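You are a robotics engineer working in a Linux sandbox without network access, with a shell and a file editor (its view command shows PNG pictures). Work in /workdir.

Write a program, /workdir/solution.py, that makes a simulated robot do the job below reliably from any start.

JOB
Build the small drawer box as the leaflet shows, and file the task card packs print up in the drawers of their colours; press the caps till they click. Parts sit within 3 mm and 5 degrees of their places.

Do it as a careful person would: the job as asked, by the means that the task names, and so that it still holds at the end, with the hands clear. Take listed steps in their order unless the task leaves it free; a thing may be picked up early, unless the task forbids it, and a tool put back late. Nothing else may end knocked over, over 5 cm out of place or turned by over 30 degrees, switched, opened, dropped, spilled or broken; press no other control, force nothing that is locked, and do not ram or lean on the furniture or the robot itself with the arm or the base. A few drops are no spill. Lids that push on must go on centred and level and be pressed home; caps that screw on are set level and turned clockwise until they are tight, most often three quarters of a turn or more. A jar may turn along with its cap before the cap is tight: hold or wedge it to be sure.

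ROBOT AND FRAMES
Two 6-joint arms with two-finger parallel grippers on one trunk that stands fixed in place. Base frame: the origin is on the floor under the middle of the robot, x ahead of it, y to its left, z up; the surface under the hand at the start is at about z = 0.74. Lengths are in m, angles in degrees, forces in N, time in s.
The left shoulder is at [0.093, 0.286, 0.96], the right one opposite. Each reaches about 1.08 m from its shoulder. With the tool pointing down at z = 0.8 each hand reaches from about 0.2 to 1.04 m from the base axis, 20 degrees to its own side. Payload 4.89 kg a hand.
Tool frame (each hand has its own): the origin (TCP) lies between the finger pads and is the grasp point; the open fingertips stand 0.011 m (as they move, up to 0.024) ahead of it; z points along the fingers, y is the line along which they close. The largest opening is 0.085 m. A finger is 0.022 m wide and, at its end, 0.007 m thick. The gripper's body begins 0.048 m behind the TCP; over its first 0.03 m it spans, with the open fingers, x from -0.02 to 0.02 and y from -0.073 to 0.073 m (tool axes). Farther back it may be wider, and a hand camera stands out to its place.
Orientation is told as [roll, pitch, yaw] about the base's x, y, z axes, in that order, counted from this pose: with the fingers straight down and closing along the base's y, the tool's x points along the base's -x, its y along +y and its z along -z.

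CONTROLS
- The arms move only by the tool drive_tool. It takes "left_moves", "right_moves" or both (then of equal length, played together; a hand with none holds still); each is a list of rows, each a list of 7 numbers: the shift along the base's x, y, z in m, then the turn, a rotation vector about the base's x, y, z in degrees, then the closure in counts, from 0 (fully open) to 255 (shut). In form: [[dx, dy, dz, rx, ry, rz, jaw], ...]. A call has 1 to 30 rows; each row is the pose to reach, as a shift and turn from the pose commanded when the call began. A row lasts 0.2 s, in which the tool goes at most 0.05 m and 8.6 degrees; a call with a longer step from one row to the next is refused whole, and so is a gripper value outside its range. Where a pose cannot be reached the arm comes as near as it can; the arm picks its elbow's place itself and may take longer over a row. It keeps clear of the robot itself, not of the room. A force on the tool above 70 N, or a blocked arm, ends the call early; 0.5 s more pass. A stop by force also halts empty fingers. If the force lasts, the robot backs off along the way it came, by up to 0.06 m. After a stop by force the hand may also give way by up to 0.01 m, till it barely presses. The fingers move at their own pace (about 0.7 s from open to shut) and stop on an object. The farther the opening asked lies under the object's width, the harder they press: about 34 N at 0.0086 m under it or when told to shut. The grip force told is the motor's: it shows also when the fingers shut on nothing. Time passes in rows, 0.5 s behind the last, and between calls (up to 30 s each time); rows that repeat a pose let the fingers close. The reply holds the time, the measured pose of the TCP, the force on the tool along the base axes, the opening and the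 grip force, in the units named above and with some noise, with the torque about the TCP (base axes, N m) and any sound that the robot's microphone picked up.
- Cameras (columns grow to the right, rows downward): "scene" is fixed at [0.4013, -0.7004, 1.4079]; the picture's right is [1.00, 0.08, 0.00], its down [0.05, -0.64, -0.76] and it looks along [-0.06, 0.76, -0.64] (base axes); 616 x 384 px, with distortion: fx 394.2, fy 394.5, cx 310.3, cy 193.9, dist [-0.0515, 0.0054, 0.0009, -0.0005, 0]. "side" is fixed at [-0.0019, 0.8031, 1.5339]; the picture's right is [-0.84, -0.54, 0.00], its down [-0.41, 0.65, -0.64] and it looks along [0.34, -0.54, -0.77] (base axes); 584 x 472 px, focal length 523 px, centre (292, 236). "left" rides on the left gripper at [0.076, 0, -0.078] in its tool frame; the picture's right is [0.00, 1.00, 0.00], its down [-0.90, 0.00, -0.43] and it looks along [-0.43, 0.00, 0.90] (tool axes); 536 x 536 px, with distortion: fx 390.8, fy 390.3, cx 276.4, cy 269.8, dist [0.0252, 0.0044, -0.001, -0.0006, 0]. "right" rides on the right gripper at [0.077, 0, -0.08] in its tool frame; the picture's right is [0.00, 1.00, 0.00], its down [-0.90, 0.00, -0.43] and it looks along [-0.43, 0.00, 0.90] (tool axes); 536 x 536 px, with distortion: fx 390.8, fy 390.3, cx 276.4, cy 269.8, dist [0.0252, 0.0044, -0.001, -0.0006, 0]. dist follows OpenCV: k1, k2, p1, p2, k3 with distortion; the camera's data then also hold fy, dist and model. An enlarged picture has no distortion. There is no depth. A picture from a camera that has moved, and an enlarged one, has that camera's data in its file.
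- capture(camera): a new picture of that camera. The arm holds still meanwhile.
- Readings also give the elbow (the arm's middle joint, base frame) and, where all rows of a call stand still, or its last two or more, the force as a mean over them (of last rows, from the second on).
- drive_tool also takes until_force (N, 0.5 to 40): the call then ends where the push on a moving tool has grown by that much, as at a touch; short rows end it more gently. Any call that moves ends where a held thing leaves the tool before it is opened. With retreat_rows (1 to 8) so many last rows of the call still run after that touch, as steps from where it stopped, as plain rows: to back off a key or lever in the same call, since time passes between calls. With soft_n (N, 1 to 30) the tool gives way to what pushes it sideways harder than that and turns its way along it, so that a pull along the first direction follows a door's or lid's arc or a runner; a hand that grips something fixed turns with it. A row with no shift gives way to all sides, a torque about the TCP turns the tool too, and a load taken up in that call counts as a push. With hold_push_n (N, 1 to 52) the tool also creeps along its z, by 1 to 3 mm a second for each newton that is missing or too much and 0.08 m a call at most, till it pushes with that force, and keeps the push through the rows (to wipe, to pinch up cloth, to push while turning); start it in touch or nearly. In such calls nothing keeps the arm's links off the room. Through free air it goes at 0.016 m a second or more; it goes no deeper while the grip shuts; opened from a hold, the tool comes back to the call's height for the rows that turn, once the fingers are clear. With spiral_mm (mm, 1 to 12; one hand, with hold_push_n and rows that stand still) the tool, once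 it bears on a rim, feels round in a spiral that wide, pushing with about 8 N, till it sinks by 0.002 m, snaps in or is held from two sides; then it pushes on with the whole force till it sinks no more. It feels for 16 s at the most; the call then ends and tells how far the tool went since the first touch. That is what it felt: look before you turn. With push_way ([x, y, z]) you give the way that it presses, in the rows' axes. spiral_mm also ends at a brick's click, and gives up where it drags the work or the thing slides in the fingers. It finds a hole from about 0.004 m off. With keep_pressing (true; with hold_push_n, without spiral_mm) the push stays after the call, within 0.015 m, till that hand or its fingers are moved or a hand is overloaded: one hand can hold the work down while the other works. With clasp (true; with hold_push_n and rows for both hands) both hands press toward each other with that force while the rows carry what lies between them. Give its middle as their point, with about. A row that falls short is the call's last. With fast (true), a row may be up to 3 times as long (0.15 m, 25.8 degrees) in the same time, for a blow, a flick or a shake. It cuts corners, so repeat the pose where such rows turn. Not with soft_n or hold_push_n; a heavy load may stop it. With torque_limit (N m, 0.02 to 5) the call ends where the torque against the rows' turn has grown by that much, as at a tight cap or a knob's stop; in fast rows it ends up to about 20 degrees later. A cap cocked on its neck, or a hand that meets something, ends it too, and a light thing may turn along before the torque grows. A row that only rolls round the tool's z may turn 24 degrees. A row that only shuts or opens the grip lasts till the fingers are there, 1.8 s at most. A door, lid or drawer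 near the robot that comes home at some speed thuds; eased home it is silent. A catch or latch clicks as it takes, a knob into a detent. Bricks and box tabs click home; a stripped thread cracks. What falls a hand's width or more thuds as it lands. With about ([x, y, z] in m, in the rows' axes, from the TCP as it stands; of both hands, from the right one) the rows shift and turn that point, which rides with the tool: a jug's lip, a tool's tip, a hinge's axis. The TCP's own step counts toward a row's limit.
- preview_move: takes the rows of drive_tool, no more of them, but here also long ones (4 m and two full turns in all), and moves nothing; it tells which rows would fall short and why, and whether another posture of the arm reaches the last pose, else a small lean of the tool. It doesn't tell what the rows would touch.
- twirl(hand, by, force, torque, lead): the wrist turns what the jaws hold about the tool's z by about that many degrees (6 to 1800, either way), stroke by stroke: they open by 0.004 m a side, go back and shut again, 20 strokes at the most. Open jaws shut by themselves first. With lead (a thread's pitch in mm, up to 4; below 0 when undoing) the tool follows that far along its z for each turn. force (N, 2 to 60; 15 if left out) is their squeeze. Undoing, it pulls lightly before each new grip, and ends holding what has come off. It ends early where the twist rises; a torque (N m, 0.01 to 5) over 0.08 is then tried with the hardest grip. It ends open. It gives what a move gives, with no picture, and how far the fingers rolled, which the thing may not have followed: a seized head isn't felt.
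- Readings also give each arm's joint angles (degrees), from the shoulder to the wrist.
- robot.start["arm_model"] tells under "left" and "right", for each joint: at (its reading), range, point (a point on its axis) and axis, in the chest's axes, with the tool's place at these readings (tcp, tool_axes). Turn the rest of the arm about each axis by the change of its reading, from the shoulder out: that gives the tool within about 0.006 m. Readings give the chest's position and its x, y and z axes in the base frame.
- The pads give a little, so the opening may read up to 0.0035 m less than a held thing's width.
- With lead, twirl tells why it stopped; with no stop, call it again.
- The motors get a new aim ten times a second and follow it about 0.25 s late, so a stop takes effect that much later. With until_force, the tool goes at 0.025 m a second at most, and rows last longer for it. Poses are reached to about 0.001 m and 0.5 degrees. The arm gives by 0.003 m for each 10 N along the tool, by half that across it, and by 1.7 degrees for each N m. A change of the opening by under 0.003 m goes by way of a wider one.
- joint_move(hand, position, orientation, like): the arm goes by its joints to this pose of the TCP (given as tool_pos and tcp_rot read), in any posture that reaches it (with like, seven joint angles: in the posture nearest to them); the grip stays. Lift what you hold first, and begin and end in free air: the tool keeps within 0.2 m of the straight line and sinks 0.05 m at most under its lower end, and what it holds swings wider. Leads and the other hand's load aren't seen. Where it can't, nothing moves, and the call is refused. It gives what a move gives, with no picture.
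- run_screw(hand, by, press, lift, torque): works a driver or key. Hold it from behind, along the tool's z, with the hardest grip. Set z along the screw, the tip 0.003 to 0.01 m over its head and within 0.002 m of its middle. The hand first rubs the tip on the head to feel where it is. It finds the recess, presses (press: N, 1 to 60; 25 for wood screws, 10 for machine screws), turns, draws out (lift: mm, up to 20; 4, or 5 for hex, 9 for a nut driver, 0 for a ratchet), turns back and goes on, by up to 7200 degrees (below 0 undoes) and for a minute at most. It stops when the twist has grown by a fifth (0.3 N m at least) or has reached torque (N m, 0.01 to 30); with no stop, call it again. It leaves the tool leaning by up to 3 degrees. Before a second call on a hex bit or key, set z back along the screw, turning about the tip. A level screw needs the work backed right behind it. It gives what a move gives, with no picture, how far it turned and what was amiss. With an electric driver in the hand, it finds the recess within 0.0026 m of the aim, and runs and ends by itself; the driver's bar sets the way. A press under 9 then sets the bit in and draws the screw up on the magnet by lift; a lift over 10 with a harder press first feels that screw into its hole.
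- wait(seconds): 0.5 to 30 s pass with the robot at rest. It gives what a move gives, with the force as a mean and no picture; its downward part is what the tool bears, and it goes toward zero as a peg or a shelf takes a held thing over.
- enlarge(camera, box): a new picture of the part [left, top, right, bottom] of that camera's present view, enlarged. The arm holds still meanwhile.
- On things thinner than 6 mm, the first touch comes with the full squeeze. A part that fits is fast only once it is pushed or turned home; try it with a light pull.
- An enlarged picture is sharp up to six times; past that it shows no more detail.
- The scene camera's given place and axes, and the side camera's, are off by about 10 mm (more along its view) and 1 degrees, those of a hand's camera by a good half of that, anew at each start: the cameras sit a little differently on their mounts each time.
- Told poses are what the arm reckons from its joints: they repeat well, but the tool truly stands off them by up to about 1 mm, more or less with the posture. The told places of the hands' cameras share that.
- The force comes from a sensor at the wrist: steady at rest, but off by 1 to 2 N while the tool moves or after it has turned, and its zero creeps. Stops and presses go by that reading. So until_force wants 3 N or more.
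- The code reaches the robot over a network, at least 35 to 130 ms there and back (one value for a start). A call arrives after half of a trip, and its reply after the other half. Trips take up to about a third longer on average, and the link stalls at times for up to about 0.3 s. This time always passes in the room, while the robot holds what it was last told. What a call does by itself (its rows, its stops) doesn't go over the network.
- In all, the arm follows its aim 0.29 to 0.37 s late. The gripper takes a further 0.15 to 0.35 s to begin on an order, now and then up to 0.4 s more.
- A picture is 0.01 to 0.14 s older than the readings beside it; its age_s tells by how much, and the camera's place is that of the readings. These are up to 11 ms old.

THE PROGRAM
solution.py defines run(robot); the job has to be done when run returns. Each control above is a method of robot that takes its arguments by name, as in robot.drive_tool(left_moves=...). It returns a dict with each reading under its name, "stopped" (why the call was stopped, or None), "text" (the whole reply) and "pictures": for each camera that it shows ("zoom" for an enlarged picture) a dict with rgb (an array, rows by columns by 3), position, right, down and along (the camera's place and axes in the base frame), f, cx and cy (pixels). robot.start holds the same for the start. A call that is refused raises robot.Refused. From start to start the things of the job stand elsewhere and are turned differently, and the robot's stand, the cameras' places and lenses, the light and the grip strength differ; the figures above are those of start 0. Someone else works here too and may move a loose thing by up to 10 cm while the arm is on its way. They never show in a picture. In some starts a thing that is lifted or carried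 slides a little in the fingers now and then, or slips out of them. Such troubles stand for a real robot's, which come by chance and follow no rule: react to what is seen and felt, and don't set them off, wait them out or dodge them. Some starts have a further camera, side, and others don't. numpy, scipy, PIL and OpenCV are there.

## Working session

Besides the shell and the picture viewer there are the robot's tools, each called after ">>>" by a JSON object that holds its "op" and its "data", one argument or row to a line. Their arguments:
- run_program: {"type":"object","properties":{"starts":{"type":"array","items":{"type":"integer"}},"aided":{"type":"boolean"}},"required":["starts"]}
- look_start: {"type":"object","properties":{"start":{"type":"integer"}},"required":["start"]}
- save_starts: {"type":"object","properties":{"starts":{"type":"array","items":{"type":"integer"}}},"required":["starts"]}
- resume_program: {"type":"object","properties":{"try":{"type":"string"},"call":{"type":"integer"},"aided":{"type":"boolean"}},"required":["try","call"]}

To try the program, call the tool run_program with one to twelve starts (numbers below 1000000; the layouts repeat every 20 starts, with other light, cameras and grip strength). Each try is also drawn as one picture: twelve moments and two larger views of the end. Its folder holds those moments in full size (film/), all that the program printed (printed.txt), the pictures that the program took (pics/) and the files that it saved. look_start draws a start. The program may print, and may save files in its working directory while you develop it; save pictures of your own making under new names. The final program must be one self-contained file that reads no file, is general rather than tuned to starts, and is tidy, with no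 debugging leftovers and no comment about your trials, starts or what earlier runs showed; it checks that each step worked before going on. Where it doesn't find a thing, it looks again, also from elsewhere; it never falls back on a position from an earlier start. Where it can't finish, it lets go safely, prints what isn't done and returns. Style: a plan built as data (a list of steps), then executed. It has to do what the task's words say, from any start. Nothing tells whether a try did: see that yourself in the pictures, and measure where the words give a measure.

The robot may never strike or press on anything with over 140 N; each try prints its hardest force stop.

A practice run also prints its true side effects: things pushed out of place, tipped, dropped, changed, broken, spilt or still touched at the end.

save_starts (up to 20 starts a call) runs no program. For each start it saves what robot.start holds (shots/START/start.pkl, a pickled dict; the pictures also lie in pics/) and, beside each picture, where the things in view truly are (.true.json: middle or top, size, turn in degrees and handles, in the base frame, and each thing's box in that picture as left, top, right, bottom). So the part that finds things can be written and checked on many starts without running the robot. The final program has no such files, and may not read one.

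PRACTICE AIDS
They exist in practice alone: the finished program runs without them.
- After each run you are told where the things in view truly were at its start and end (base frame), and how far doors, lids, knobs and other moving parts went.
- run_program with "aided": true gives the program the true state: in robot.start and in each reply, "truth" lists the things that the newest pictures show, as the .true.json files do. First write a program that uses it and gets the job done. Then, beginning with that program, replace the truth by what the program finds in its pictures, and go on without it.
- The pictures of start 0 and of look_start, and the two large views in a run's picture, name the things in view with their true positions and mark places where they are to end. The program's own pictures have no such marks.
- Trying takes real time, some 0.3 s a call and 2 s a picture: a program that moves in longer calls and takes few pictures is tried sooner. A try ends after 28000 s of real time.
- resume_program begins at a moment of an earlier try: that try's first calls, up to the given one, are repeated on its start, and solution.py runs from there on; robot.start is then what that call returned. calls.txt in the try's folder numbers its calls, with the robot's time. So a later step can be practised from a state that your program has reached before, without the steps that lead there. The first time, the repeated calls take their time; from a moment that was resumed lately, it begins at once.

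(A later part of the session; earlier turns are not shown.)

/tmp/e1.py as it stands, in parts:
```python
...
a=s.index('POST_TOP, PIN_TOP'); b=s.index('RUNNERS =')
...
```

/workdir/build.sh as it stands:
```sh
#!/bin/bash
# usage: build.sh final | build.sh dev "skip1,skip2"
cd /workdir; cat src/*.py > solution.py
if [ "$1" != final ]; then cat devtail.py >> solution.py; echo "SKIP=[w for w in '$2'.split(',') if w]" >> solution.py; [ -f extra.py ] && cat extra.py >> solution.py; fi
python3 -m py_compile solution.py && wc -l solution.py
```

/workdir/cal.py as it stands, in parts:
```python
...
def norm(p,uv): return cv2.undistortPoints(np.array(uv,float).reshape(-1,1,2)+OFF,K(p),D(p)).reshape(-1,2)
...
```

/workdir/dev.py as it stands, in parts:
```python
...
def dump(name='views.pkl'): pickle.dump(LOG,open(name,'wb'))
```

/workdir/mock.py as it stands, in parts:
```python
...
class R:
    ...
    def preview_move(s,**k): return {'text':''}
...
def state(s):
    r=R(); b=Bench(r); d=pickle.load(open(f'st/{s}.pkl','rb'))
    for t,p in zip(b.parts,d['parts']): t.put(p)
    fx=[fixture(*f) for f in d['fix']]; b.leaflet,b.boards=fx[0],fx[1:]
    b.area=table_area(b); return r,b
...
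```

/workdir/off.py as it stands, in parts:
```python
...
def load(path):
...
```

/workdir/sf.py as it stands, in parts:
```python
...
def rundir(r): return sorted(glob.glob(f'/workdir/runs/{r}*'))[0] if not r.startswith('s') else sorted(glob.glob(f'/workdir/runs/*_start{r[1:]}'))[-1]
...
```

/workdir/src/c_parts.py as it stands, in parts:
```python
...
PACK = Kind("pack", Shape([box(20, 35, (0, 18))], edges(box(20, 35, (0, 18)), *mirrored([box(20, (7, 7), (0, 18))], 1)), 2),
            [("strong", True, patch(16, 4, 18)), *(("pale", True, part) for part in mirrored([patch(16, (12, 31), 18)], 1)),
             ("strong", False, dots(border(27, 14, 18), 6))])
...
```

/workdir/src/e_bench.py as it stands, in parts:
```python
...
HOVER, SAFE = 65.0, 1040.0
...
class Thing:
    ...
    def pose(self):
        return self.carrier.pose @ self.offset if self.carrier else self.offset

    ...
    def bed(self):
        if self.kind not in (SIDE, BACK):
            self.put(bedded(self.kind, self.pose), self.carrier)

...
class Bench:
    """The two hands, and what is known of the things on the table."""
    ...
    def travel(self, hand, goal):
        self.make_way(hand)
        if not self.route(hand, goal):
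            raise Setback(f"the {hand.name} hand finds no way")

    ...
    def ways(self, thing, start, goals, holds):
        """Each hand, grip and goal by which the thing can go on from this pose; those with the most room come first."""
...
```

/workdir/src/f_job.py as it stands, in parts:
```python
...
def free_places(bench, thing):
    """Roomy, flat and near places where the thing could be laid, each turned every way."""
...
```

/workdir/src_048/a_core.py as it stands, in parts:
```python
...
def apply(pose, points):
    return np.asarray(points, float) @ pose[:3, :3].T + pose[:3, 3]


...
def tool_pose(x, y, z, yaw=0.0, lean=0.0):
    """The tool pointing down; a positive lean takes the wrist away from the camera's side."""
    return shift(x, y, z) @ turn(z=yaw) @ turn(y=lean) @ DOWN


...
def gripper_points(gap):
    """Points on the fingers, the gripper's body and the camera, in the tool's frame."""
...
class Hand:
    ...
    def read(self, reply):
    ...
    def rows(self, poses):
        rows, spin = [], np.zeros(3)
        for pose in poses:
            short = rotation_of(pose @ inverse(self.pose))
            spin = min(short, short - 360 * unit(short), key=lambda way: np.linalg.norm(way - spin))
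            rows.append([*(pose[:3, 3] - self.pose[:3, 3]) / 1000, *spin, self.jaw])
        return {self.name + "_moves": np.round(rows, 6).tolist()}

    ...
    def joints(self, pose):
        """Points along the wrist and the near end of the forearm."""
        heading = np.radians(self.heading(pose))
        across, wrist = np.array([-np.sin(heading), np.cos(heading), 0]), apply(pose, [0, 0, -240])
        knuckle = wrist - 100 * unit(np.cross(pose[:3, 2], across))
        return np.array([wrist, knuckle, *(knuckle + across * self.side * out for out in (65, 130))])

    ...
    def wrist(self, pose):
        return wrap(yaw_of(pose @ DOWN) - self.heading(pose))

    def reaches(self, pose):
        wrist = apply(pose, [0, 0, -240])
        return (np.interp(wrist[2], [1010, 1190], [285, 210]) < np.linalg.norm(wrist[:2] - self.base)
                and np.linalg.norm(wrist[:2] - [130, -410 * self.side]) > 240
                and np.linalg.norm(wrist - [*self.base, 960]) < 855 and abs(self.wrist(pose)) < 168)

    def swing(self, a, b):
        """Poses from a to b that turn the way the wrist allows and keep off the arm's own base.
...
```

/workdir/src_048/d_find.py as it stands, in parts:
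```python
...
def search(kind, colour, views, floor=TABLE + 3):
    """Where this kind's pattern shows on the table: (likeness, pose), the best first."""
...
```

```bash
cd /workdir; awk '/^STEP file yellow pack 2/{c=1} /^STEP shut the yellow/{c=0} c' runs/050_start571/log.txt | grep -av "loose\|refine\|measure\|agree\|rise" | awk '/PREVIEW/{m++; if(m>2) next} !/PREVIEW/{if(m>2) print "   ... " m " previews"; m=0} {print}' | sed 's/stopped in row \([0-9]*\).*/STOP\1/; s/hand would fall short//; s/; another.*//' | cut -c1-170 | head -70; awk '/^STEP set cap 1/{c=1} /^STEP set cap 2/{c=0} c' runs/050_start571/log.txt | grep -av "loose\|refine\|agree\|rise" | sed 's/stopped in row \([0-9]*\).*the  /STOP\1/' | cut -c1-150
```

```text
STEP file yellow pack 2 t=1412 cpu=156 call=500
    PREVIEW ['right_moves'] 9 right : row 4, 5, 6 (row 4: the arm would meet the robot's body; short by 0.019 m and 6.0 degrees
    #503 route r [ 290.2 -849.8 1080. ] F[ 1.9 -1.4  1.5] g85.3    
    PREVIEW ['left_moves'] 15 left : row 10, 11, 12 (row 10: the arm would meet the robot's body; short by 0.09 m and 10.0 degrees
    PREVIEW ['right_moves'] 14 right : row 9, 10, 11 (row 9: the arm would meet the robot's body; short by 0.104 m and 19.0 degrees
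   ... 189 previews
  FAIL file yellow pack 2 : Setback('the yellow pack is out of reach') ['file_pack:1944', 'fetch:1696', 'lay_aside:1684', 'lose:1465']
STEP find what has moved t=1566 cpu=175 call=692
    #694 route r [ 181.5  -65.1 1040. ] F[ 0.3 -1.2  1.3] g85.3    
    #697 route r [ 366.4 -172.3 1039.9] F[1.5 0.4 1.3] g85.3    
    #700 route r [ 299.    49.2 1040.1] F[-1.9  1.7 -1.8] g85.3    
    #703 route r [ 194.  -136.6 1039.8] F[-2.   1.7 -1.1] g85.3    
  TRACE 12 v[101, 102, 103, 104] yellow pack
  TRACED yellow pack True at [222.3 -94.  754.2] tilt 11 truth [([0.222, -0.094, 0.755], 10)]
STEP file yellow pack 2 t=1587 cpu=177 call=704
    PREVIEW ['right_moves'] 11 right : row 6, 7, 8 (row 6: the arm would meet the robot's body; short by 0.042 m and 19.0 degrees
    #707 route r [ 290.1 -849.5 1080.3] F[ 1.3 -1.4  1.4] g85.3    
    PREVIEW ['left_moves'] 15 left : row 10, 11, 12 (row 10: the arm would meet the robot's body; short by 0.089 m and 10.0 degrees
    PREVIEW ['right_moves'] 14 right : row 9, 10, 11 (row 9: the arm would meet the robot's body; short by 0.105 m and 20.0 degrees
   ... 182 previews
    #892 route r [235.4 -82.  834.3] F[-0.6  1.4 -0.5] g85.3    
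  fit0 close_look id pack s=0.96 n=0 d=[-0.2  0.1 -0.2  0.   0.3  0.1] at [224.2 -94.  745.3] tilt 11
    #894 approach r [235.5 -82.  834.3] F[-0.6  1.1 -0.1] g85.3    
    #895 approach r [236.9 -83.7 803.1] F[ 0.4  0.4 -0.8] g85.3 {'until_force': 10}   
    #896 approach r [237.8 -87.1 768.8] F[ 0.1 -0.1  0.1] g85.3 {'until_force': 8}   
  fit547 stays pack v[106] s=0.98 n=199 d=[ 0.3 -0.1 -0.  -0.1 -0.2 -0. ] at [223.9 -94.1 745.2]
    #898 take r [237.8 -87.  769. ] F[ 0.1 -0.1  0.3] g69.9    
  RESCUE yellow pack tilt 11 -> 90 tool 35 -> 45 gap 70
    #899 lift r [237.5 -87.2 798.7] F[0.3 0.2 0. ] g69.9    
    #901 route r [ 284.6 -149.7  825.6] F[ 0.  -0.8  1.8] g69.9    
    #902 route r [ 322.8 -194.7  824.9] F[-0.6 -3.   2.7] g69.9    
    #904 lay_down r [ 324.2 -195.5  815.8] F[-0.1 -2.7  2.6] g69.9    
    #905 lay_down r [ 324.2 -194.7  786.2] F[-0.2 -0.3  3.2] g69.9 {'until_force': 5}   
    #906 release r [ 324.2 -194.9  785. ] F[-0.5 -0.4  0.2] g84.0    
  fit0 close_look id pack s=0.93 n=0 d=[ 0.4 -0.6  0.3 -0.3  0.2 -0. ] at [ 342.8 -202.2  765.6] tilt 90
    PREVIEW ['right_moves'] 24 right : row 12, 13, 14 (row 12: the arm would meet the robot's body; short by 0.003 m and 8.0 degrees
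    PREVIEW ['right_moves'] 24 right : row 12, 13, 14 (row 12: the arm would meet the robot's body; short by 0.003 m and 8.0 degrees
   ... 3 previews
    #915 route r [ 323.6 -194.3  842.9] F[-0.4  0.3 -0.1] g84.0    
  fit0 close_look id pack s=0.93 n=0 d=[ 0.2  0.1 -0.   0.   0.2  0. ] at [ 342.8 -202.3  765.8] tilt 90
    #917 approach r [ 323.5 -194.4  843. ] F[-0.6  0.3  0.1] g84.0    
    #918 approach r [ 323.8 -194.2  820.8] F[-0.5 -0.4 -0.8] g84.0 {'until_force': 10}   
    #919 approach r [ 323.8 -194.6  777.4] F[0.3 0.  0.4] g84.0 {'until_force': 8}   
  fit557 stays pack v[110] s=1.00 n=150 d=[ 0.2 -0.2 -0.7  0.3  0.7  0. ] at [ 343.5 -202.5  765.8]
    #921 take r [ 323.7 -194.6  777.5] F[1.1 0.5 0. ] g69.9    
  RESCUE yellow pack tilt 90 -> 0 tool 45 -> 45 gap 70
    #922 lift r [ 323.3 -194.9  807.2] F[ 0.7 -0.3 -0.4] g69.9    
    #924 route r [ 345.2 -195.3  806.8] F[ 1.9  3.1 -2.7] g69.9    
    #926 lay_down r [ 344.9 -194.5  798.3] F[ 1.9  3.2 -2. ] g69.9    
    #927 lay_down r [ 345.4 -195.   768. ] F[0.1 0.  3.1] g69.9 {'until_force': 5}   
    #928 release r [ 345.3 -195.   766.8] F[0.  0.9 0. ] g83.6    
  fit0 close_look id pack s=1.00 n=0 d=[-1.2  0.2 -0.3 -0.3  0.3  0.2] at [ 335.7 -199.2  745.7] tilt 0
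    #934 route r [ 324.9 -174.2  841.2] F[ 0.9 -3.8  2.3] g83.6    
  fit0 close_look id pack s=0.99 n=0 d=[-0.1  0.5 -0.5  0.2 -0.   0.1] at [ 335.9 -199.6  745.5] tilt 0
    #936 approach r [ 325.  -174.2  841.2] F[ 0.2 -3.7  2.7] g55.6    
    #937 approach r [ 324.9 -174.9  799. ] F[0.6 0.8 0.2] g55.6 {'until_force': 10}   
    #938 approach r [ 325.5 -174.5  776.5] F[-0.2 -0.7 -0.1] g55.6 {'until_force': 8}   
  fit567 stays pack v[114] s=0.95 n=179 d=[-0.   0.1 -0.3  0.4 -0.   0. ] at [ 336.  -199.7  745.7]
    #940 take r [ 325.5 -174.4  776.6] F[-0.4 -0.2 -0.4] g39.9    
    #941 lift r [ 325.2 -174.7  805.7] F[-0.2  0.1 -0.5] g39.9    
    #943 route r [337.2  49.8 869.1] F[-1.5  1.3 -2.4] g39.9    
    #944 route r [337.   49.9 868.7] F[-1.5  1.4 -2.2] g39.9    
  fit575 settle_flat drawer v[115] s=0.89 n=162 d=[ 0.3 -0.  -0.1 -0.   0.   0. ] at [396.8  24.1 783.7]
    #946 file_pack r [377.3  47.9 867.4] F[-1.6  1.8 -2.3] g39.9    
    #947 file_pack r [376.1  48.3 861.8] F[ 0.5  0.3 -0.1] g39.9 {'until_force': 6}   
    #948 file_pack r [376.8  49.8 834. ] F[ 0.6  0.3 -0.9] g39.9 {'until_force': 4}   
    #949 release r [376.8  49.8 834.1] F[ 0.7  0.3 -0.4] g48.7    
  fit577 settle_flat pack v[116] s=0.95 n=160 d=[ 0.1 -0.3 -0.1 -0.   0.  -0.3] at [396.1  49.4 787.7]
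  SEAT file yellow pack 2 [-25.4  -0.3   4.4  -0.    0.   -0.3]
STEP set cap 1 on its pin t=2433 cpu=221 call=1230
    #1232 route r [ 289.9 -849.6 1079.6] F[ 2.  -4.4  2.4] g85.3    
    #1235 route l [217.9 385.5 833.3] F[ 2.   1.7 -1.1] g84.8    
  fit694 close_look id cap s=0.98 n=47 d=[ 0.1 -0.4  0.4  0.1  0.  -0. ] at [207.9 383.2 740.4] tilt 0
    #1237 approach l [217.9 385.6 833.3] F[ 2.   1.5 -1.2] g27.3    
    #1238 approach l [217.7 385.6 789.7] F[0.8 0.3 0.3] g27.3 {'until_force': 10}   
    #1239 approach l [217.8 385.6 767.7] F[ 0.  -0.1 -0.7] g27.3 {'until_force': 8}   
  fit709 stays cap v[173] s=0.70 n=42 d=[ 0.2  0.3 -0.1  0.1  0.  -0. ] at [208.3 383.2 739.9]
    #1241 take l [217.8 385.6 767.8] F[-0.2 -0.1 -0.8] g16.0    
    #1242 lift l [217.5 385.7 797.9] F[-0.2  0.5 -1.3] g16.0    
    #1244 route l [514.3 -44.6 947.5] F[-0.4 -1.  -0.7] g15.5    
    #1245 route l [515.1 -45.1 935.4] F[-0.6 -1.1 -0.2] g15.5    
  fit710 measure cap v[174] s=0.96 n=46 d=[ 1.   1.7  1.  -2.8  1.7 -0. ] at [508.2 -40.9 908.7]
  fit711 measure cap v[174] s=0.91 n=40 d=[ 1.1  1.9  2.9 -1.7  1.   0.2] at [508.4 -41.  907.6]
  fit712 measure cap v[174] s=0.80 n=33 d=[ 1.3  2.1  4.5 -0.8  0.4  0. ] at [508.6 -41.2 906.3]
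  fit713 measure cap v[174] s=0.45 n=19 d=[ 1.8  2.9  4.2  2.2 -1.4  0. ] at [509.3 -41.8 903. ]
  fit714 measure cap v[174] s=0.32 n=17 d=[ 2.1  3.2  3.7  3.6 -2.3  0. ] at [509.6 -42.1 899.4]
  fit715 measure cap v[174] s=0.30 n=17 d=[ 1.9  3.4  0.5  2.  -1.2 -0. ] at [509.9 -41.8 893.3]
  fit716 measure cap v[174] s=0.25 n=13 d=[ 1.9  3.5  0.4  1.9 -1.1 -0. ] at [510.  -41.9 890.2]
  fit717 aim frame v[175] s=1.00 n=76 d=[ 0.4 -0.1 -0.1 -0.1 -0.1 -0. ] at [454.4  24.  739.9]
    #1248 feel_in l [502.  -38.6 936.9] F[0.9 0.6 0.3] g15.5 {'until_force': 10}   
    #1249 feel_in l [502.6 -38.2 929.5] F[ 0.1 -0.6 -0.1] g15.5 {'until_force': 8}   
    #1250 feel_in l [502.6 -38.4 925.3] F[ 0.4  0.  -0.1] g15.5 {'until_force': 8}   
    #1251 feel_in l [502.7 -37.9 918.4] F[-0.2 -0.8  0.4] g15.5 {'until_force': 5}   
    #1252 set_cap l [502.5 -38.1 913.4] F[ 1.7 -2.1 -1. ] g15.5 {'until_force': 14} STOP12{'heard': 'snap'} 
    #1253 release l [501.9 -36.7 913.2] F[ 0.8  0.3 -1. ] g29.2    
  fit718 check_seated cap v[176] s=0.85 n=53 d=[ 0.1 -0.1  0.   0.2 -0.2  0. ] at [496.6 -34.8 887.9]
  SEAT set cap 1 on its pin [ 58.8  42.4 148.    0.2  -0.2   0. ]
```

```bash
cd /workdir; cat > extra.py <<'E'
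def run(robot):
    rng=np.random.default_rng(int(abs(robot.start['left_tool_pos'][0]*1e4)+np.asarray(robot.start['pictures']['left']['rgb']).sum()%100000))
    b=Bench(robot); out=[]
    for hand in b.hands:
        b.travel(hand,tool_pose(450,220*hand.side,SAFE)); n=0
        while n<110:
            p=tool_pose(rng.uniform(190,330),rng.uniform(-260,260) if n<85 else rng.uniform(-560,560),rng.uniform(765,850),rng.uniform(0,360),rng.uniform(-55,55))
            if not hand.reaches(p): continue
            n+=1; poses=hand.swing(hand.pose,p)[::-3][::-1]
            out.append((hand.name,p,len(poses),robot.preview_move(**hand.rows(poses))['text']))
    pickle.dump(out,open('probe.pkl','wb')); print(sum('fall short' in o[3] for o in out),len(out))
E
./build.sh dev ""; : > extra.py
```

```text
2278 solution.py
```

>>> {"op": "run_program", "data": {
  "starts": [0,1,2,3],
  "aided": true
}}

```text
start 0: the program ran to its end; ended at 32 s after 228 calls; force stops 0; side effects: none; picture: runs/051_start0/film.png
truly, at the start (base frame, m): drawer box frame middle [0.466, 0.11, 0.818], turned -79.0 degrees; side panel middle [0.485, -0.024, 0.81], turned -90.0 degrees; side panel middle [0.485, -0.104, 0.81], turned -90.0 degrees; back panel middle [0.485, -0.062, 0.81], turned -90.0 degrees; green card drawer middle [0.459, 0.341, 0.76], turned -52.0 degrees; green task card pack middle [0.36, -0.317, 0.752], turned -93.0 degrees; green task card pack middle [0.317, -0.106, 0.755], turned -67.0 degrees; yellow card drawer middle [0.26, 0.545, 0.76], turned 12.0 degrees; yellow task card pack middle [0.275, -0.031, 0.755], turned -92.0 degrees; yellow task card pack middle [0.37, -0.259, 0.755], turned -88.0 degrees; pink card drawer middle [0.416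, 0.48, 0.76], turned -90.0 degrees; pink task card pack middle [0.248, -0.242, 0.755], turned -159.0 degrees; pink task card pack middle [0.295, 0.045, 0.752], turned 127.0 degrees; blue card drawer middle [0.289, 0.359, 0.76], turned 86.0 degrees; blue task card pack middle [0.243, 0.19, 0.749], turned 143.0 degrees; blue task card pack middle [0.37, -0.183, 0.755], turned -88.0 degrees
truly, at the end (base frame, m): drawer box frame middle [0.466, 0.11, 0.818], turned -79.0 degrees; side panel middle [0.485, -0.024, 0.81], turned -90.0 degrees; side panel middle [0.485, -0.104, 0.81], turned -90.0 degrees; back panel middle [0.485, -0.062, 0.81], turned -90.0 degrees; green card drawer middle [0.459, 0.341, 0.76], turned -52.0 degrees; green task card pack middle [0.36, -0.317, 0.752], turned -93.0 degrees; green task card pack middle [0.317, -0.106, 0.755], turned -67.0 degrees; yellow card drawer middle [0.26, 0.545, 0.76], turned 12.0 degrees; yellow task card pack middle [0.275, -0.031, 0.755], turned -92.0 degrees; yellow task card pack middle [0.37, -0.259, 0.755], turned -88.0 degrees; pink card drawer middle [0.416, 0.48, 0.76], turned -90.0 degrees; pink task card pack middle [0.248, -0.242, 0.755], turned -159.0 degrees; pink task card pack middle [0.295, 0.045, 0.752], turned 127.0 degrees; blue card drawer middle [0.289, 0.359, 0.76], turned 86.0 degrees; blue task card pack middle [0.243, 0.19, 0.749], turned 143.0 degrees; blue task card pack middle [0.37, -0.183, 0.755], turned -88.0 degrees
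11 220

start 1: the program ran to its end; ended at 37 s after 228 calls; force stops 0; side effects: none; picture: runs/051_start1/film.png
truly, at the start (base frame, m): drawer box frame middle [0.417, -0.002, 0.818], turned -32.0 degrees; side panel middle [0.485, -0.174, 0.81], turned -90.0 degrees; side panel middle [0.485, -0.254, 0.81], turned -90.0 degrees; back panel middle [0.485, -0.212, 0.81], turned -90.0 degrees; green card drawer middle [0.416, 0.18, 0.76], turned -90.0 degrees; green task card pack middle [0.275, -0.333, 0.755], turned -92.0 degrees; green task card pack middle [0.28, -0.551, 0.749], turned 73.0 degrees; yellow card drawer middle [0.265, 0.37, 0.76], turned 123.0 degrees; yellow task card pack middle [0.261, 0.033, 0.749], turned -21.0 degrees; yellow task card pack middle [0.228, -0.23, 0.755], turned -87.0 degrees; pink card drawer middle [0.419, 0.399, 0.76], turned -96.0 degrees; pink task card pack middle [0.388, -0.31, 0.755], turned 81.0 degrees; pink task card pack middle [0.355, -0.129, 0.753], turned 100.0 degrees; blue card drawer middle [0.291, 0.18, 0.76], turned -90.0 degrees; blue task card pack middle [0.378, -0.485, 0.752], turned 136.0 degrees; blue task card pack middle [0.242, -0.076, 0.749], turned -142.0 degrees
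truly, at the end (base frame, m): drawer box frame middle [0.417, -0.002, 0.818], turned -32.0 degrees; side panel middle [0.485, -0.174, 0.81], turned -90.0 degrees; side panel middle [0.485, -0.254, 0.81], turned -90.0 degrees; back panel middle [0.485, -0.212, 0.81], turned -90.0 degrees; green card drawer middle [0.416, 0.18, 0.76], turned -90.0 degrees; green task card pack middle [0.275, -0.333, 0.755], turned -92.0 degrees; green task card pack middle [0.28, -0.551, 0.749], turned 73.0 degrees; yellow card drawer middle [0.265, 0.37, 0.76], turned 123.0 degrees; yellow task card pack middle [0.261, 0.033, 0.749], turned -21.0 degrees; yellow task card pack middle [0.228, -0.23, 0.755], turned -87.0 degrees; pink card drawer middle [0.419, 0.399, 0.76], turned -96.0 degrees; pink task card pack middle [0.388, -0.31, 0.755], turned 81.0 degrees; pink task card pack middle [0.355, -0.129, 0.753], turned 100.0 degrees; blue card drawer middle [0.291, 0.18, 0.76], turned -90.0 degrees; blue task card pack middle [0.378, -0.485, 0.752], turned 136.0 degrees; blue task card pack middle [0.242, -0.076, 0.749], turned -142.0 degrees
13 220

start 2: the program ran to its end; ended at 41 s after 228 calls; force stops 0; side effects: none; picture: runs/051_start2/film.png
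truly, at the start (base frame, m): drawer box frame middle [0.472, 0.088, 0.818], turned -77.0 degrees; side panel middle [0.485, -0.074, 0.81], turned -90.0 degrees; side panel middle [0.485, -0.154, 0.81], turned -90.0 degrees; back panel middle [0.485, -0.112, 0.81], turned -90.0 degrees; green card drawer middle [0.416, 0.28, 0.76], turned -90.0 degrees; green task card pack middle [0.266, 0.073, 0.749], turned 122.0 degrees; green task card pack middle [0.524, -0.25, 0.755], turned 38.0 degrees; yellow card drawer middle [0.455, 0.476, 0.76], turned 94.0 degrees; yellow task card pack middle [0.302, -0.012, 0.749], turned 77.0 degrees; yellow task card pack middle [0.232, -0.434, 0.749], turned 150.0 degrees; pink card drawer middle [0.663, 0.432, 0.754], turned 174.0 degrees; pink task card pack middle [0.211, -0.274, 0.753], turned 11.0 degrees; pink task card pack middle [0.271, -0.075, 0.755], turned -87.0 degrees; blue card drawer middle [0.271, 0.237, 0.76], turned -19.0 degrees; blue task card pack middle [0.266, -0.193, 0.755], turned 83.0 degrees; blue task card pack middle [0.423, -0.239, 0.755], turned -79.0 degrees
truly, at the end (base frame, m): drawer box frame middle [0.472, 0.088, 0.818], turned -77.0 degrees; side panel middle [0.485, -0.074, 0.81], turned -90.0 degrees; side panel middle [0.485, -0.154, 0.81], turned -90.0 degrees; back panel middle [0.485, -0.112, 0.81], turned -90.0 degrees; green card drawer middle [0.416, 0.28, 0.76], turned -90.0 degrees; green task card pack middle [0.266, 0.073, 0.749], turned 122.0 degrees; green task card pack middle [0.524, -0.25, 0.755], turned 38.0 degrees; yellow card drawer middle [0.455, 0.476, 0.76], turned 94.0 degrees; yellow task card pack middle [0.302, -0.012, 0.749], turned 77.0 degrees;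 yellow task card pack middle [0.232, -0.434, 0.749], turned 150.0 degrees; pink card drawer middle [0.663, 0.432, 0.754], turned 174.0 degrees; pink task card pack middle [0.211, -0.274, 0.753], turned 11.0 degrees; pink task card pack middle [0.271, -0.075, 0.755], turned -87.0 degrees; blue card drawer middle [0.271, 0.237, 0.76], turned -19.0 degrees; blue task card pack middle [0.266, -0.193, 0.755], turned 83.0 degrees; blue task card pack middle [0.423, -0.239, 0.755], turned -79.0 degrees
14 220

start 3: the program ran to its end; ended at 39 s after 228 calls; force stops 0; side effects: none; picture: runs/051_start3/film.png
truly, at the start (base frame, m): drawer box frame middle [0.508, 0.185, 0.818], turned -108.0 degrees; side panel middle [0.585, 0.026, 0.81], turned -90.0 degrees; side panel middle [0.585, -0.054, 0.81], turned -90.0 degrees; back panel middle [0.585, -0.012, 0.81], turned -90.0 degrees; green card drawer middle [0.684, 0.568, 0.757], turned 84.0 degrees; green task card pack middle [0.35, -0.135, 0.755], turned 102.0 degrees; green task card pack middle [0.375, 0.133, 0.749], turned 91.0 degrees; yellow card drawer middle [0.373, 0.578, 0.76], turned 143.0 degrees; yellow task card pack middle [0.32, 0.041, 0.754], turned 69.0 degrees; yellow task card pack middle [0.422, -0.298, 0.749], turned 106.0 degrees; pink card drawer middle [0.533, 0.577, 0.76], turned 52.0 degrees; pink task card pack middle [0.32, -0.21, 0.754], turned -1.0 degrees; pink task card pack middle [0.481, -0.083, 0.755], turned -11.0 degrees; blue card drawer middle [0.441, 0.359, 0.76], turned 21.0 degrees; blue task card pack middle [0.367, 0.207, 0.749], turned 59.0 degrees; blue task card pack middle [0.469, -0.209, 0.755], turned 61.0 degrees
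truly, at the end (base frame, m): drawer box frame middle [0.508, 0.185, 0.818], turned -108.0 degrees; side panel middle [0.585, 0.026, 0.81], turned -90.0 degrees; side panel middle [0.585, -0.054, 0.81], turned -90.0 degrees; back panel middle [0.585, -0.012, 0.81], turned -90.0 degrees; green card drawer middle [0.684, 0.568, 0.757], turned 84.0 degrees; green task card pack middle [0.35, -0.135, 0.755], turned 102.0 degrees; green task card pack middle [0.375, 0.133, 0.749], turned 91.0 degrees; yellow card drawer middle [0.373, 0.578, 0.76], turned 143.0 degrees; yellow task card pack middle [0.32, 0.041, 0.754], turned 69.0 degrees; yellow task card pack middle [0.422, -0.298, 0.749], turned 106.0 degrees; pink card drawer middle [0.533, 0.577, 0.76], turned 52.0 degrees; pink task card pack middle [0.32, -0.21, 0.754], turned -1.0 degrees; pink task card pack middle [0.481, -0.083, 0.755], turned -11.0 degrees; blue card drawer middle [0.441, 0.359, 0.76], turned 21.0 degrees; blue task card pack middle [0.367, 0.207, 0.749], turned 59.0 degrees; blue task card pack middle [0.469, -0.209, 0.755], turned 61.0 degrees
11 220
```

```bash
cd /workdir; cat > t23.py <<'E'
exec(open('/workdir/t13.py').read().split("if __name__=='__main__':\n    for a")[0])
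b=state(rundir('050_start571'),500); H={h.name:h for h in b.hands}
D=[o for f in glob.glob('runs/051*/probe.pkl') for o in pickle.load(open(f,'rb'))]
rows=[]
for n,p,k,t in D:
    h=H[n]; w=apply(p,[0,0,-240]); cam=apply(p,[77,0,-80]); J=h.joints(p)
    m=re.search(r'fall short: row ([\d, ]+) \(row \d+: (.*?); short by ([\d.]+)',t)
    rows.append((bool(m),n,np.round(p[:3,3]),np.round(w),round(np.linalg.norm(J[:,:2],axis=1).min()),round(h.wrist(p)),k,m and (m.group(1),m.group(2)[-18:],m.group(3))))
for r in sorted((r for r in rows if r[0]),key=lambda r:r[4]): print(*r[1:])
print('ok near',sorted(r[4] for r in rows if not r[0])[:30])
t=b.parts[12]; t.bed()
P=free_places(b,t); print([np.round(p[:2,3]) for p in P[::8]])
for h,g,goal in itertools.islice(b.ways(t,t.pose,P,PACK.grips),0,40,5):
    p=t.pose@g.pose; print(h.name,np.round(p[:3,3]),np.round(apply(p,[0,0,-240])),round(np.linalg.norm(h.joints(p)[:,:2],axis=1).min()),round(h.wrist(p)))
E
python3 t23.py | cut -c1-130
```

```text
left [209. -77. 789.] [ 23. -20. 930.] 31 60 4 ('4', "t the robot's body", '0.043')
left [236. -76. 791.] [ 58. -60. 952.] 44 69 4 ('4', "t the robot's body", '0.023')
right [192.  21. 779.] [ 53. -14. 971.] 55 -58 4 ('4', "t the robot's body", '0.011')
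left [246. -71. 774.] [ 71. -50. 937.] 57 65 4 ('4', "t the robot's body", '0.043')
right [190. 227. 774.] [ 23. 134. 919.] 59 -51 5 ('5', "t the robot's body", '0.071')
right [193.  61. 779.] [ 62. -42. 952.] 75 -31 4 ('4', "t the robot's body", '0.029')
right [203. 195. 789.] [ 13. 192. 935.] 95 -81 5 ('5', "t the robot's body", '0.046')
right [ 203. -124.  811.] [131.  31. 979.] 104 -129 5 ('5', "t the robot's body", '0.006')
left [193. 162. 785.] [130. -20. 928.] 107 -46 7 ('7', "t the robot's body", '0.033')
right [192. -17. 785.] [ 152.   68. 1006.] 111 -129 4 ('4', "t the robot's body", '0.033')
left [195.   7. 766.] [ 70.  93. 952.] 117 30 4 ('4', "t the robot's body", '0.03')
right [271.  94. 784.] [117. -27. 923.] 120 -24 4 ('4', "t the robot's body", '0.04')
right [195.  66. 799.] [ 120.  -28. 1007.] 123 -11 4 ('4', "t the robot's body", '0.019')
right [ 202. -187.  801.] [125. -41. 976.] 131 -122 5 ('5', "t the robot's body", '0.012')
right [202.  99. 786.] [ 185.   72. 1024.] 137 -3 4 ('4', "t the robot's body", '0.024')
right [222. -97. 766.] [157.  -4. 978.] 138 -114 4 ('4', "t the robot's body", '0.014')
right [190. 114. 804.] [ 163.  155. 1039.] 139 -123 4 ('4', "t the robot's body", '0.021')
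left [ 203. -151.  778.] [170. -11. 970.] 140 -18 5 ('5', "t the robot's body", '0.035')
left [ 191. -128.  772.] [ 196.  -94. 1010.] 147 144 5 ('5', "t the robot's body", '0.054')
right [203.  25. 800.] [ 177.  138. 1010.] 148 39 6 ('6', "t the robot's body", '0.019')
right [209. 246. 781.] [177. 129. 989.] 148 10 5 ('5', "t the robot's body", '0.029')
right [287. 213. 783.] [183.  47. 922.] 153 -1 5 ('5', "t the robot's body", '0.024')
right [ 257. -249.  783.] [ 134. -104.  929.] 169 -102 5 ('5', "t the robot's body", '0.025')
right [202. 213. 775.] [225.  71. 967.] 176 43 6 ('6', "t the robot's body", '0.043')
right [195.  99. 781.] [197. -56. 964.] 186 41 6 ('6', "t the robot's body", '0.045')
left [ 203. -105.  767.] [247. -15. 985.] 194 114 4 ('4', "t the robot's body", '0.026')
left [202. 182. 791.] [ 168.   98. 1013.] 195 117 4 ('4', "t the robot's body", '0.019')
right [198. -78. 781.] [ 199.  -77. 1021.] 199 -11 4 ('4', "t the robot's body", '0.007')
right [197.  19. 802.] [ 173. -104. 1006.] 202 -148 6 ('6', "t the robot's body", '0.024')
left [ 214. -162.  784.] [ 226. -185. 1023.] 205 0 5 ('5', "t the robot's body", '0.005')
left [217.  -3. 765.] [202. 101. 981.] 213 -38 5 ('5', "t the robot's body", '0.018')
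right [206. 235. 780.] [271.  78. 949.] 217 60 7 ('7', "t the robot's body", '0.031')
right [234.  98. 783.] [230. -95. 926.] 226 -132 6 ('6', "t the robot's body", '0.006')
left [196. 231. 805.] [ 185.  137. 1025.] 229 124 5 ('5', "t the robot's body", '0.016')
right [196.  54. 813.] [ 210. -125.  971.] 230 55 6 ('6', "t the robot's body", '0.008')
left [212. 251. 797.] [ 177.  151. 1012.] 233 110 4 ('4', "t the robot's body", '0.01')
right [ 205. -172.  784.] [ 213. -130. 1020.] 234 42 4 ('4', "t the robot's body", '0.022')
right [ 196. -170.  810.] [ 223. -128. 1045.] 237 20 3 ('3', "t the robot's body", '0.005')
left [190. -54. 797.] [274.  96. 965.] 248 97 5 ('5', "t the robot's body", '0.027')
left [208.  83. 782.] [ 228.  145. 1013.] 248 -74 5 ('5', "t the robot's body", '0.021')
right [ 192. -232.  766.] [ 210. -162.  994.] 251 -138 5 ('5', "t the robot's body", '0.041')
left [204.  90. 772.] [223. 172. 997.] 261 -74 5 ('5', "t the robot's body", '0.028')
right [228. 284. 811.] [ 282.  215. 1034.] 265 -111 5 ('5', 'meet the other arm', '0.026')
left [ 192. -246.  775.] [ 317. -164.  963.] 271 88 5 ('5', "t the robot's body", '0.025')
right [224. 280. 847.] [ 312.  203. 1057.] 283 -98 5 ('5', 'meet the other arm', '0.006')
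right [193. -30. 815.] [ 298. -177.  972.] 299 103 8 ('8', "t the robot's body", '0.003')
left [199.  84. 808.] [ 282.  198. 1003.] 299 -106 7 ('7', "t the robot's body", '0.007')
right [210. 364. 803.] [335. 244. 969.] 325 -100 6 ('6', 'meet the other arm', '0.067')
left [ 284. -447.  840.] [ 352. -296. 1014.] 377 124 6 ('6', 'meet the other arm', '0.042')
ok near [32, 36, 40, 45, 49, 52, 52, 57, 58, 61, 63, 70, 77, 79, 80, 83, 86, 86, 87, 87, 88, 90, 91, 92, 92, 94, 95, 97, 98, 98]
[array([ 264., -140.]), array([ 287., -152.]), array([ 334., -199.])]
right [219. -94. 771.] [ 180.  -93. 1008.] 201 66
right [219. -94. 771.] [ 180.  -93. 1008.] 201 -114
left [219. -94. 771.] [ 180.  -93. 1008.] 134 -5
right [217. -90. 771.] [160. -43. 999.] 162 57
left [210. -74. 769.] [ 172.  -73. 1006.] 126 -5
right [214. -84. 770.] [ 176.  -83. 1007.] 193 64
right [214. -84. 770.] [ 176.  -83. 1007.] 193 -116
right [214. -84. 770.] [ 176.  -83. 1007.] 193 -116
```

```bash
cd /workdir; cat > t24.py <<'E'
exec(open('/workdir/t13.py').read().split("if __name__=='__main__':\n    for a")[0])
b=state(rundir('050_start571'),500); H={h.name:h for h in b.hands}
D=[o for f in glob.glob('runs/051*/probe.pkl') for o in pickle.load(open(f,'rb')) if 'other arm' not in o[3]]
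F=np.array(['fall short' in o[3] for o in D]); P=np.array([o[1] for o in D])
im=np.full((520,1500,3),255,np.uint8)
for k,loc in enumerate(([0,0,0],[77,0,-80],[0,0,-100])):
    Q=P[:,:3,:3]@np.array(loc,float)+P[:,:3,3]
    for q,f in zip(Q,F): cv2.circle(im,(int(k*500+(q[0]-50)*1.4),int(500-(q[2]-740)*2)),3 if f else 1,(0,0,255) if f else (0,120,0),-1)
im2=np.full((520,1500,3),255,np.uint8)
for k,loc in enumerate(([0,0,0],[77,0,-80],[0,0,-100])):
    Q=P[:,:3,:3]@np.array(loc,float)+P[:,:3,3]
    for q,f in zip(Q,F): cv2.circle(im2,(int(k*500+(q[0]-50)*1.4),int(260-q[1]*.45)),3 if f else 1,(0,0,255) if f else (0,120,0),-1)
cv2.imwrite('v/a.jpg',np.vstack([im,im2]))
E
python3 t24.py
```

```text
(no output)
```

View /workdir/v/a.jpg

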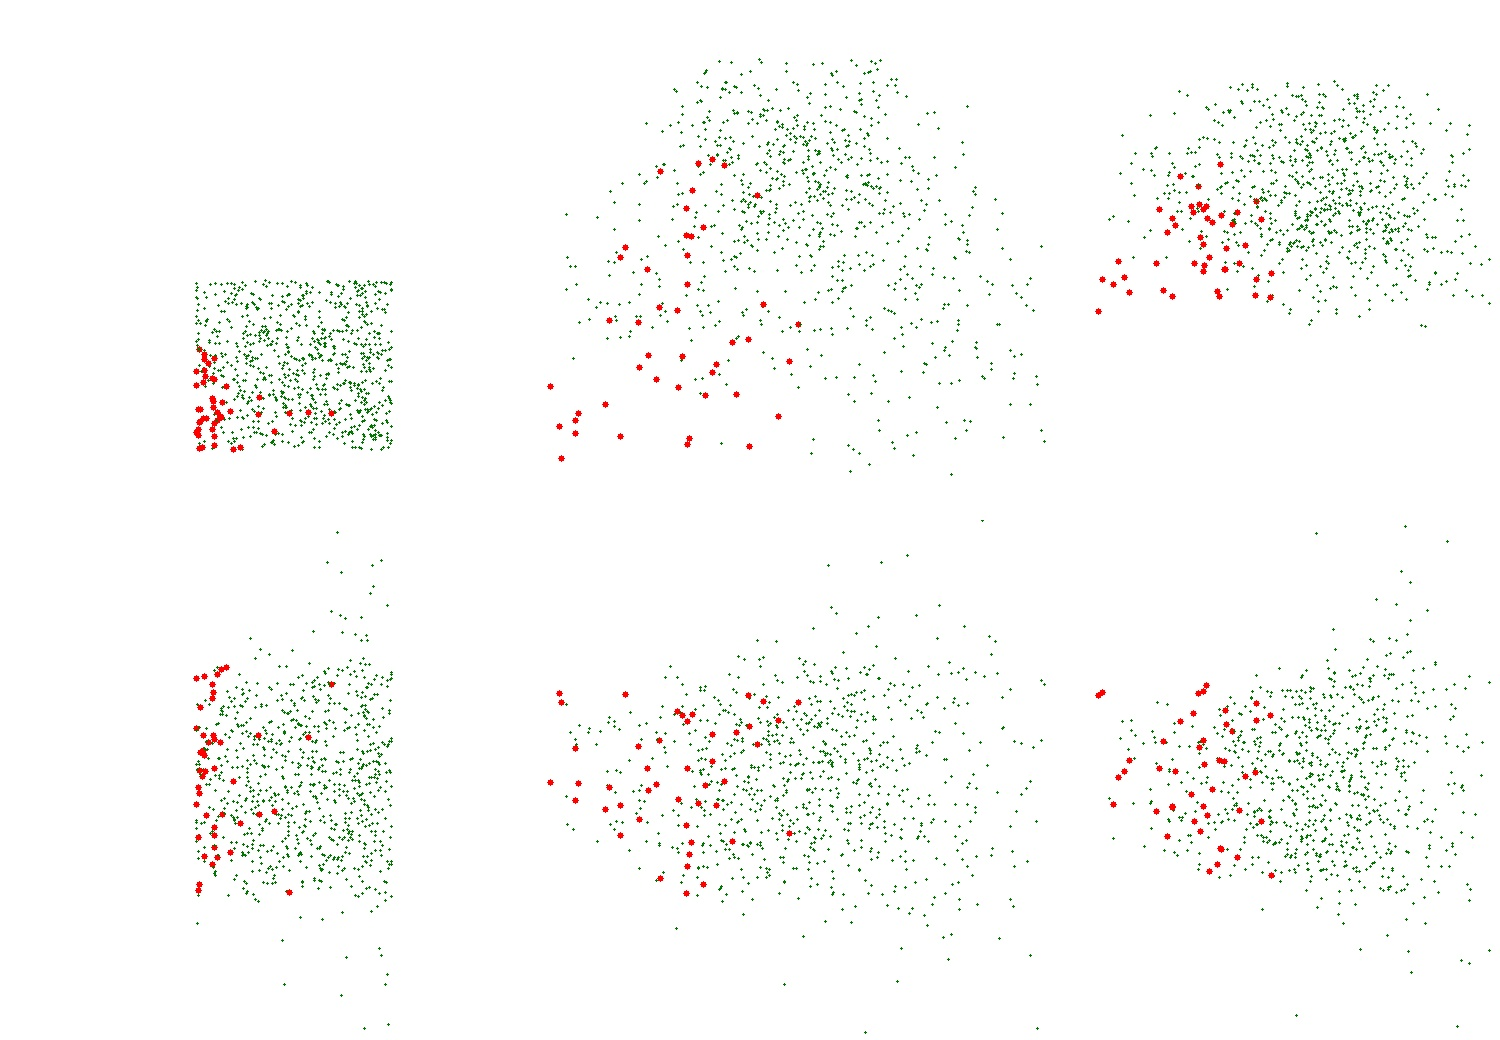

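```bash
cd /workdir; cat > t24.py <<'E'
exec(open('/workdir/t13.py').read().split("if __name__=='__main__':\n    for a")[0])
D=[o for f in glob.glob('runs/051*/probe.pkl') for o in pickle.load(open(f,'rb')) if 'other arm' not in o[3]]
F=np.array(['fall short' in o[3] for o in D]); P=np.array([o[1] for o in D])
G=gripper_points(85)
from scipy.spatial import ConvexHull
for name,G in (('open',gripper_points(85)),('half',gripper_points(40)),('nocam',G[G[:,0]<55])):
    G=G[ConvexHull(G).vertices]
    Q=np.einsum('nij,kj->nki',P[:,:3,:3],G)+P[:,None,:3,3]; res=[]
    for X,Z in itertools.product(range(120,200,5),range(720,820,5)):
        dx,dz=Q[...,0]-X,Q[...,2]-Z
        d=(np.hypot(dx.clip(0),dz.clip(0))+np.maximum(dx,dz).clip(None,0)).min(axis=1)
        for m in range(0,60,4): res.append((int(((d<m)!=F).sum()),int(((d<m)&~F).sum()),X,Z,m))
    print(name,F.sum(),sorted(res)[:6],[r for r in sorted(res) if r[4]==0][:3])
E
python3 t24.py
```

```text
open 45 [(11, 5, 150, 775, 16), (12, 2, 145, 780, 12), (12, 3, 150, 785, 8), (12, 4, 135, 765, 28), (12, 4, 145, 775, 16), (12, 4, 150, 780, 12)] [(12, 4, 165, 790, 0), (12, 5, 160, 795, 0), (12, 8, 165, 795, 0)]
half 45 [(18, 14, 165, 780, 12), (19, 16, 155, 770, 24), (20, 5, 160, 765, 16), (20, 9, 145, 760, 32), (20, 9, 170, 775, 8), (20, 11, 165, 760, 20)] [(22, 11, 175, 790, 0), (22, 11, 180, 780, 0), (23, 7, 180, 775, 0)]
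nocam 45 [(9, 1, 145, 780, 20), (9, 1, 155, 790, 8), (9, 4, 150, 785, 16), (10, 3, 150, 790, 12), (10, 3, 160, 800, 0), (10, 6, 135, 775, 32)] [(10, 3, 160, 800, 0), (11, 7, 165, 800, 0), (13, 1, 165, 795, 0)]
```

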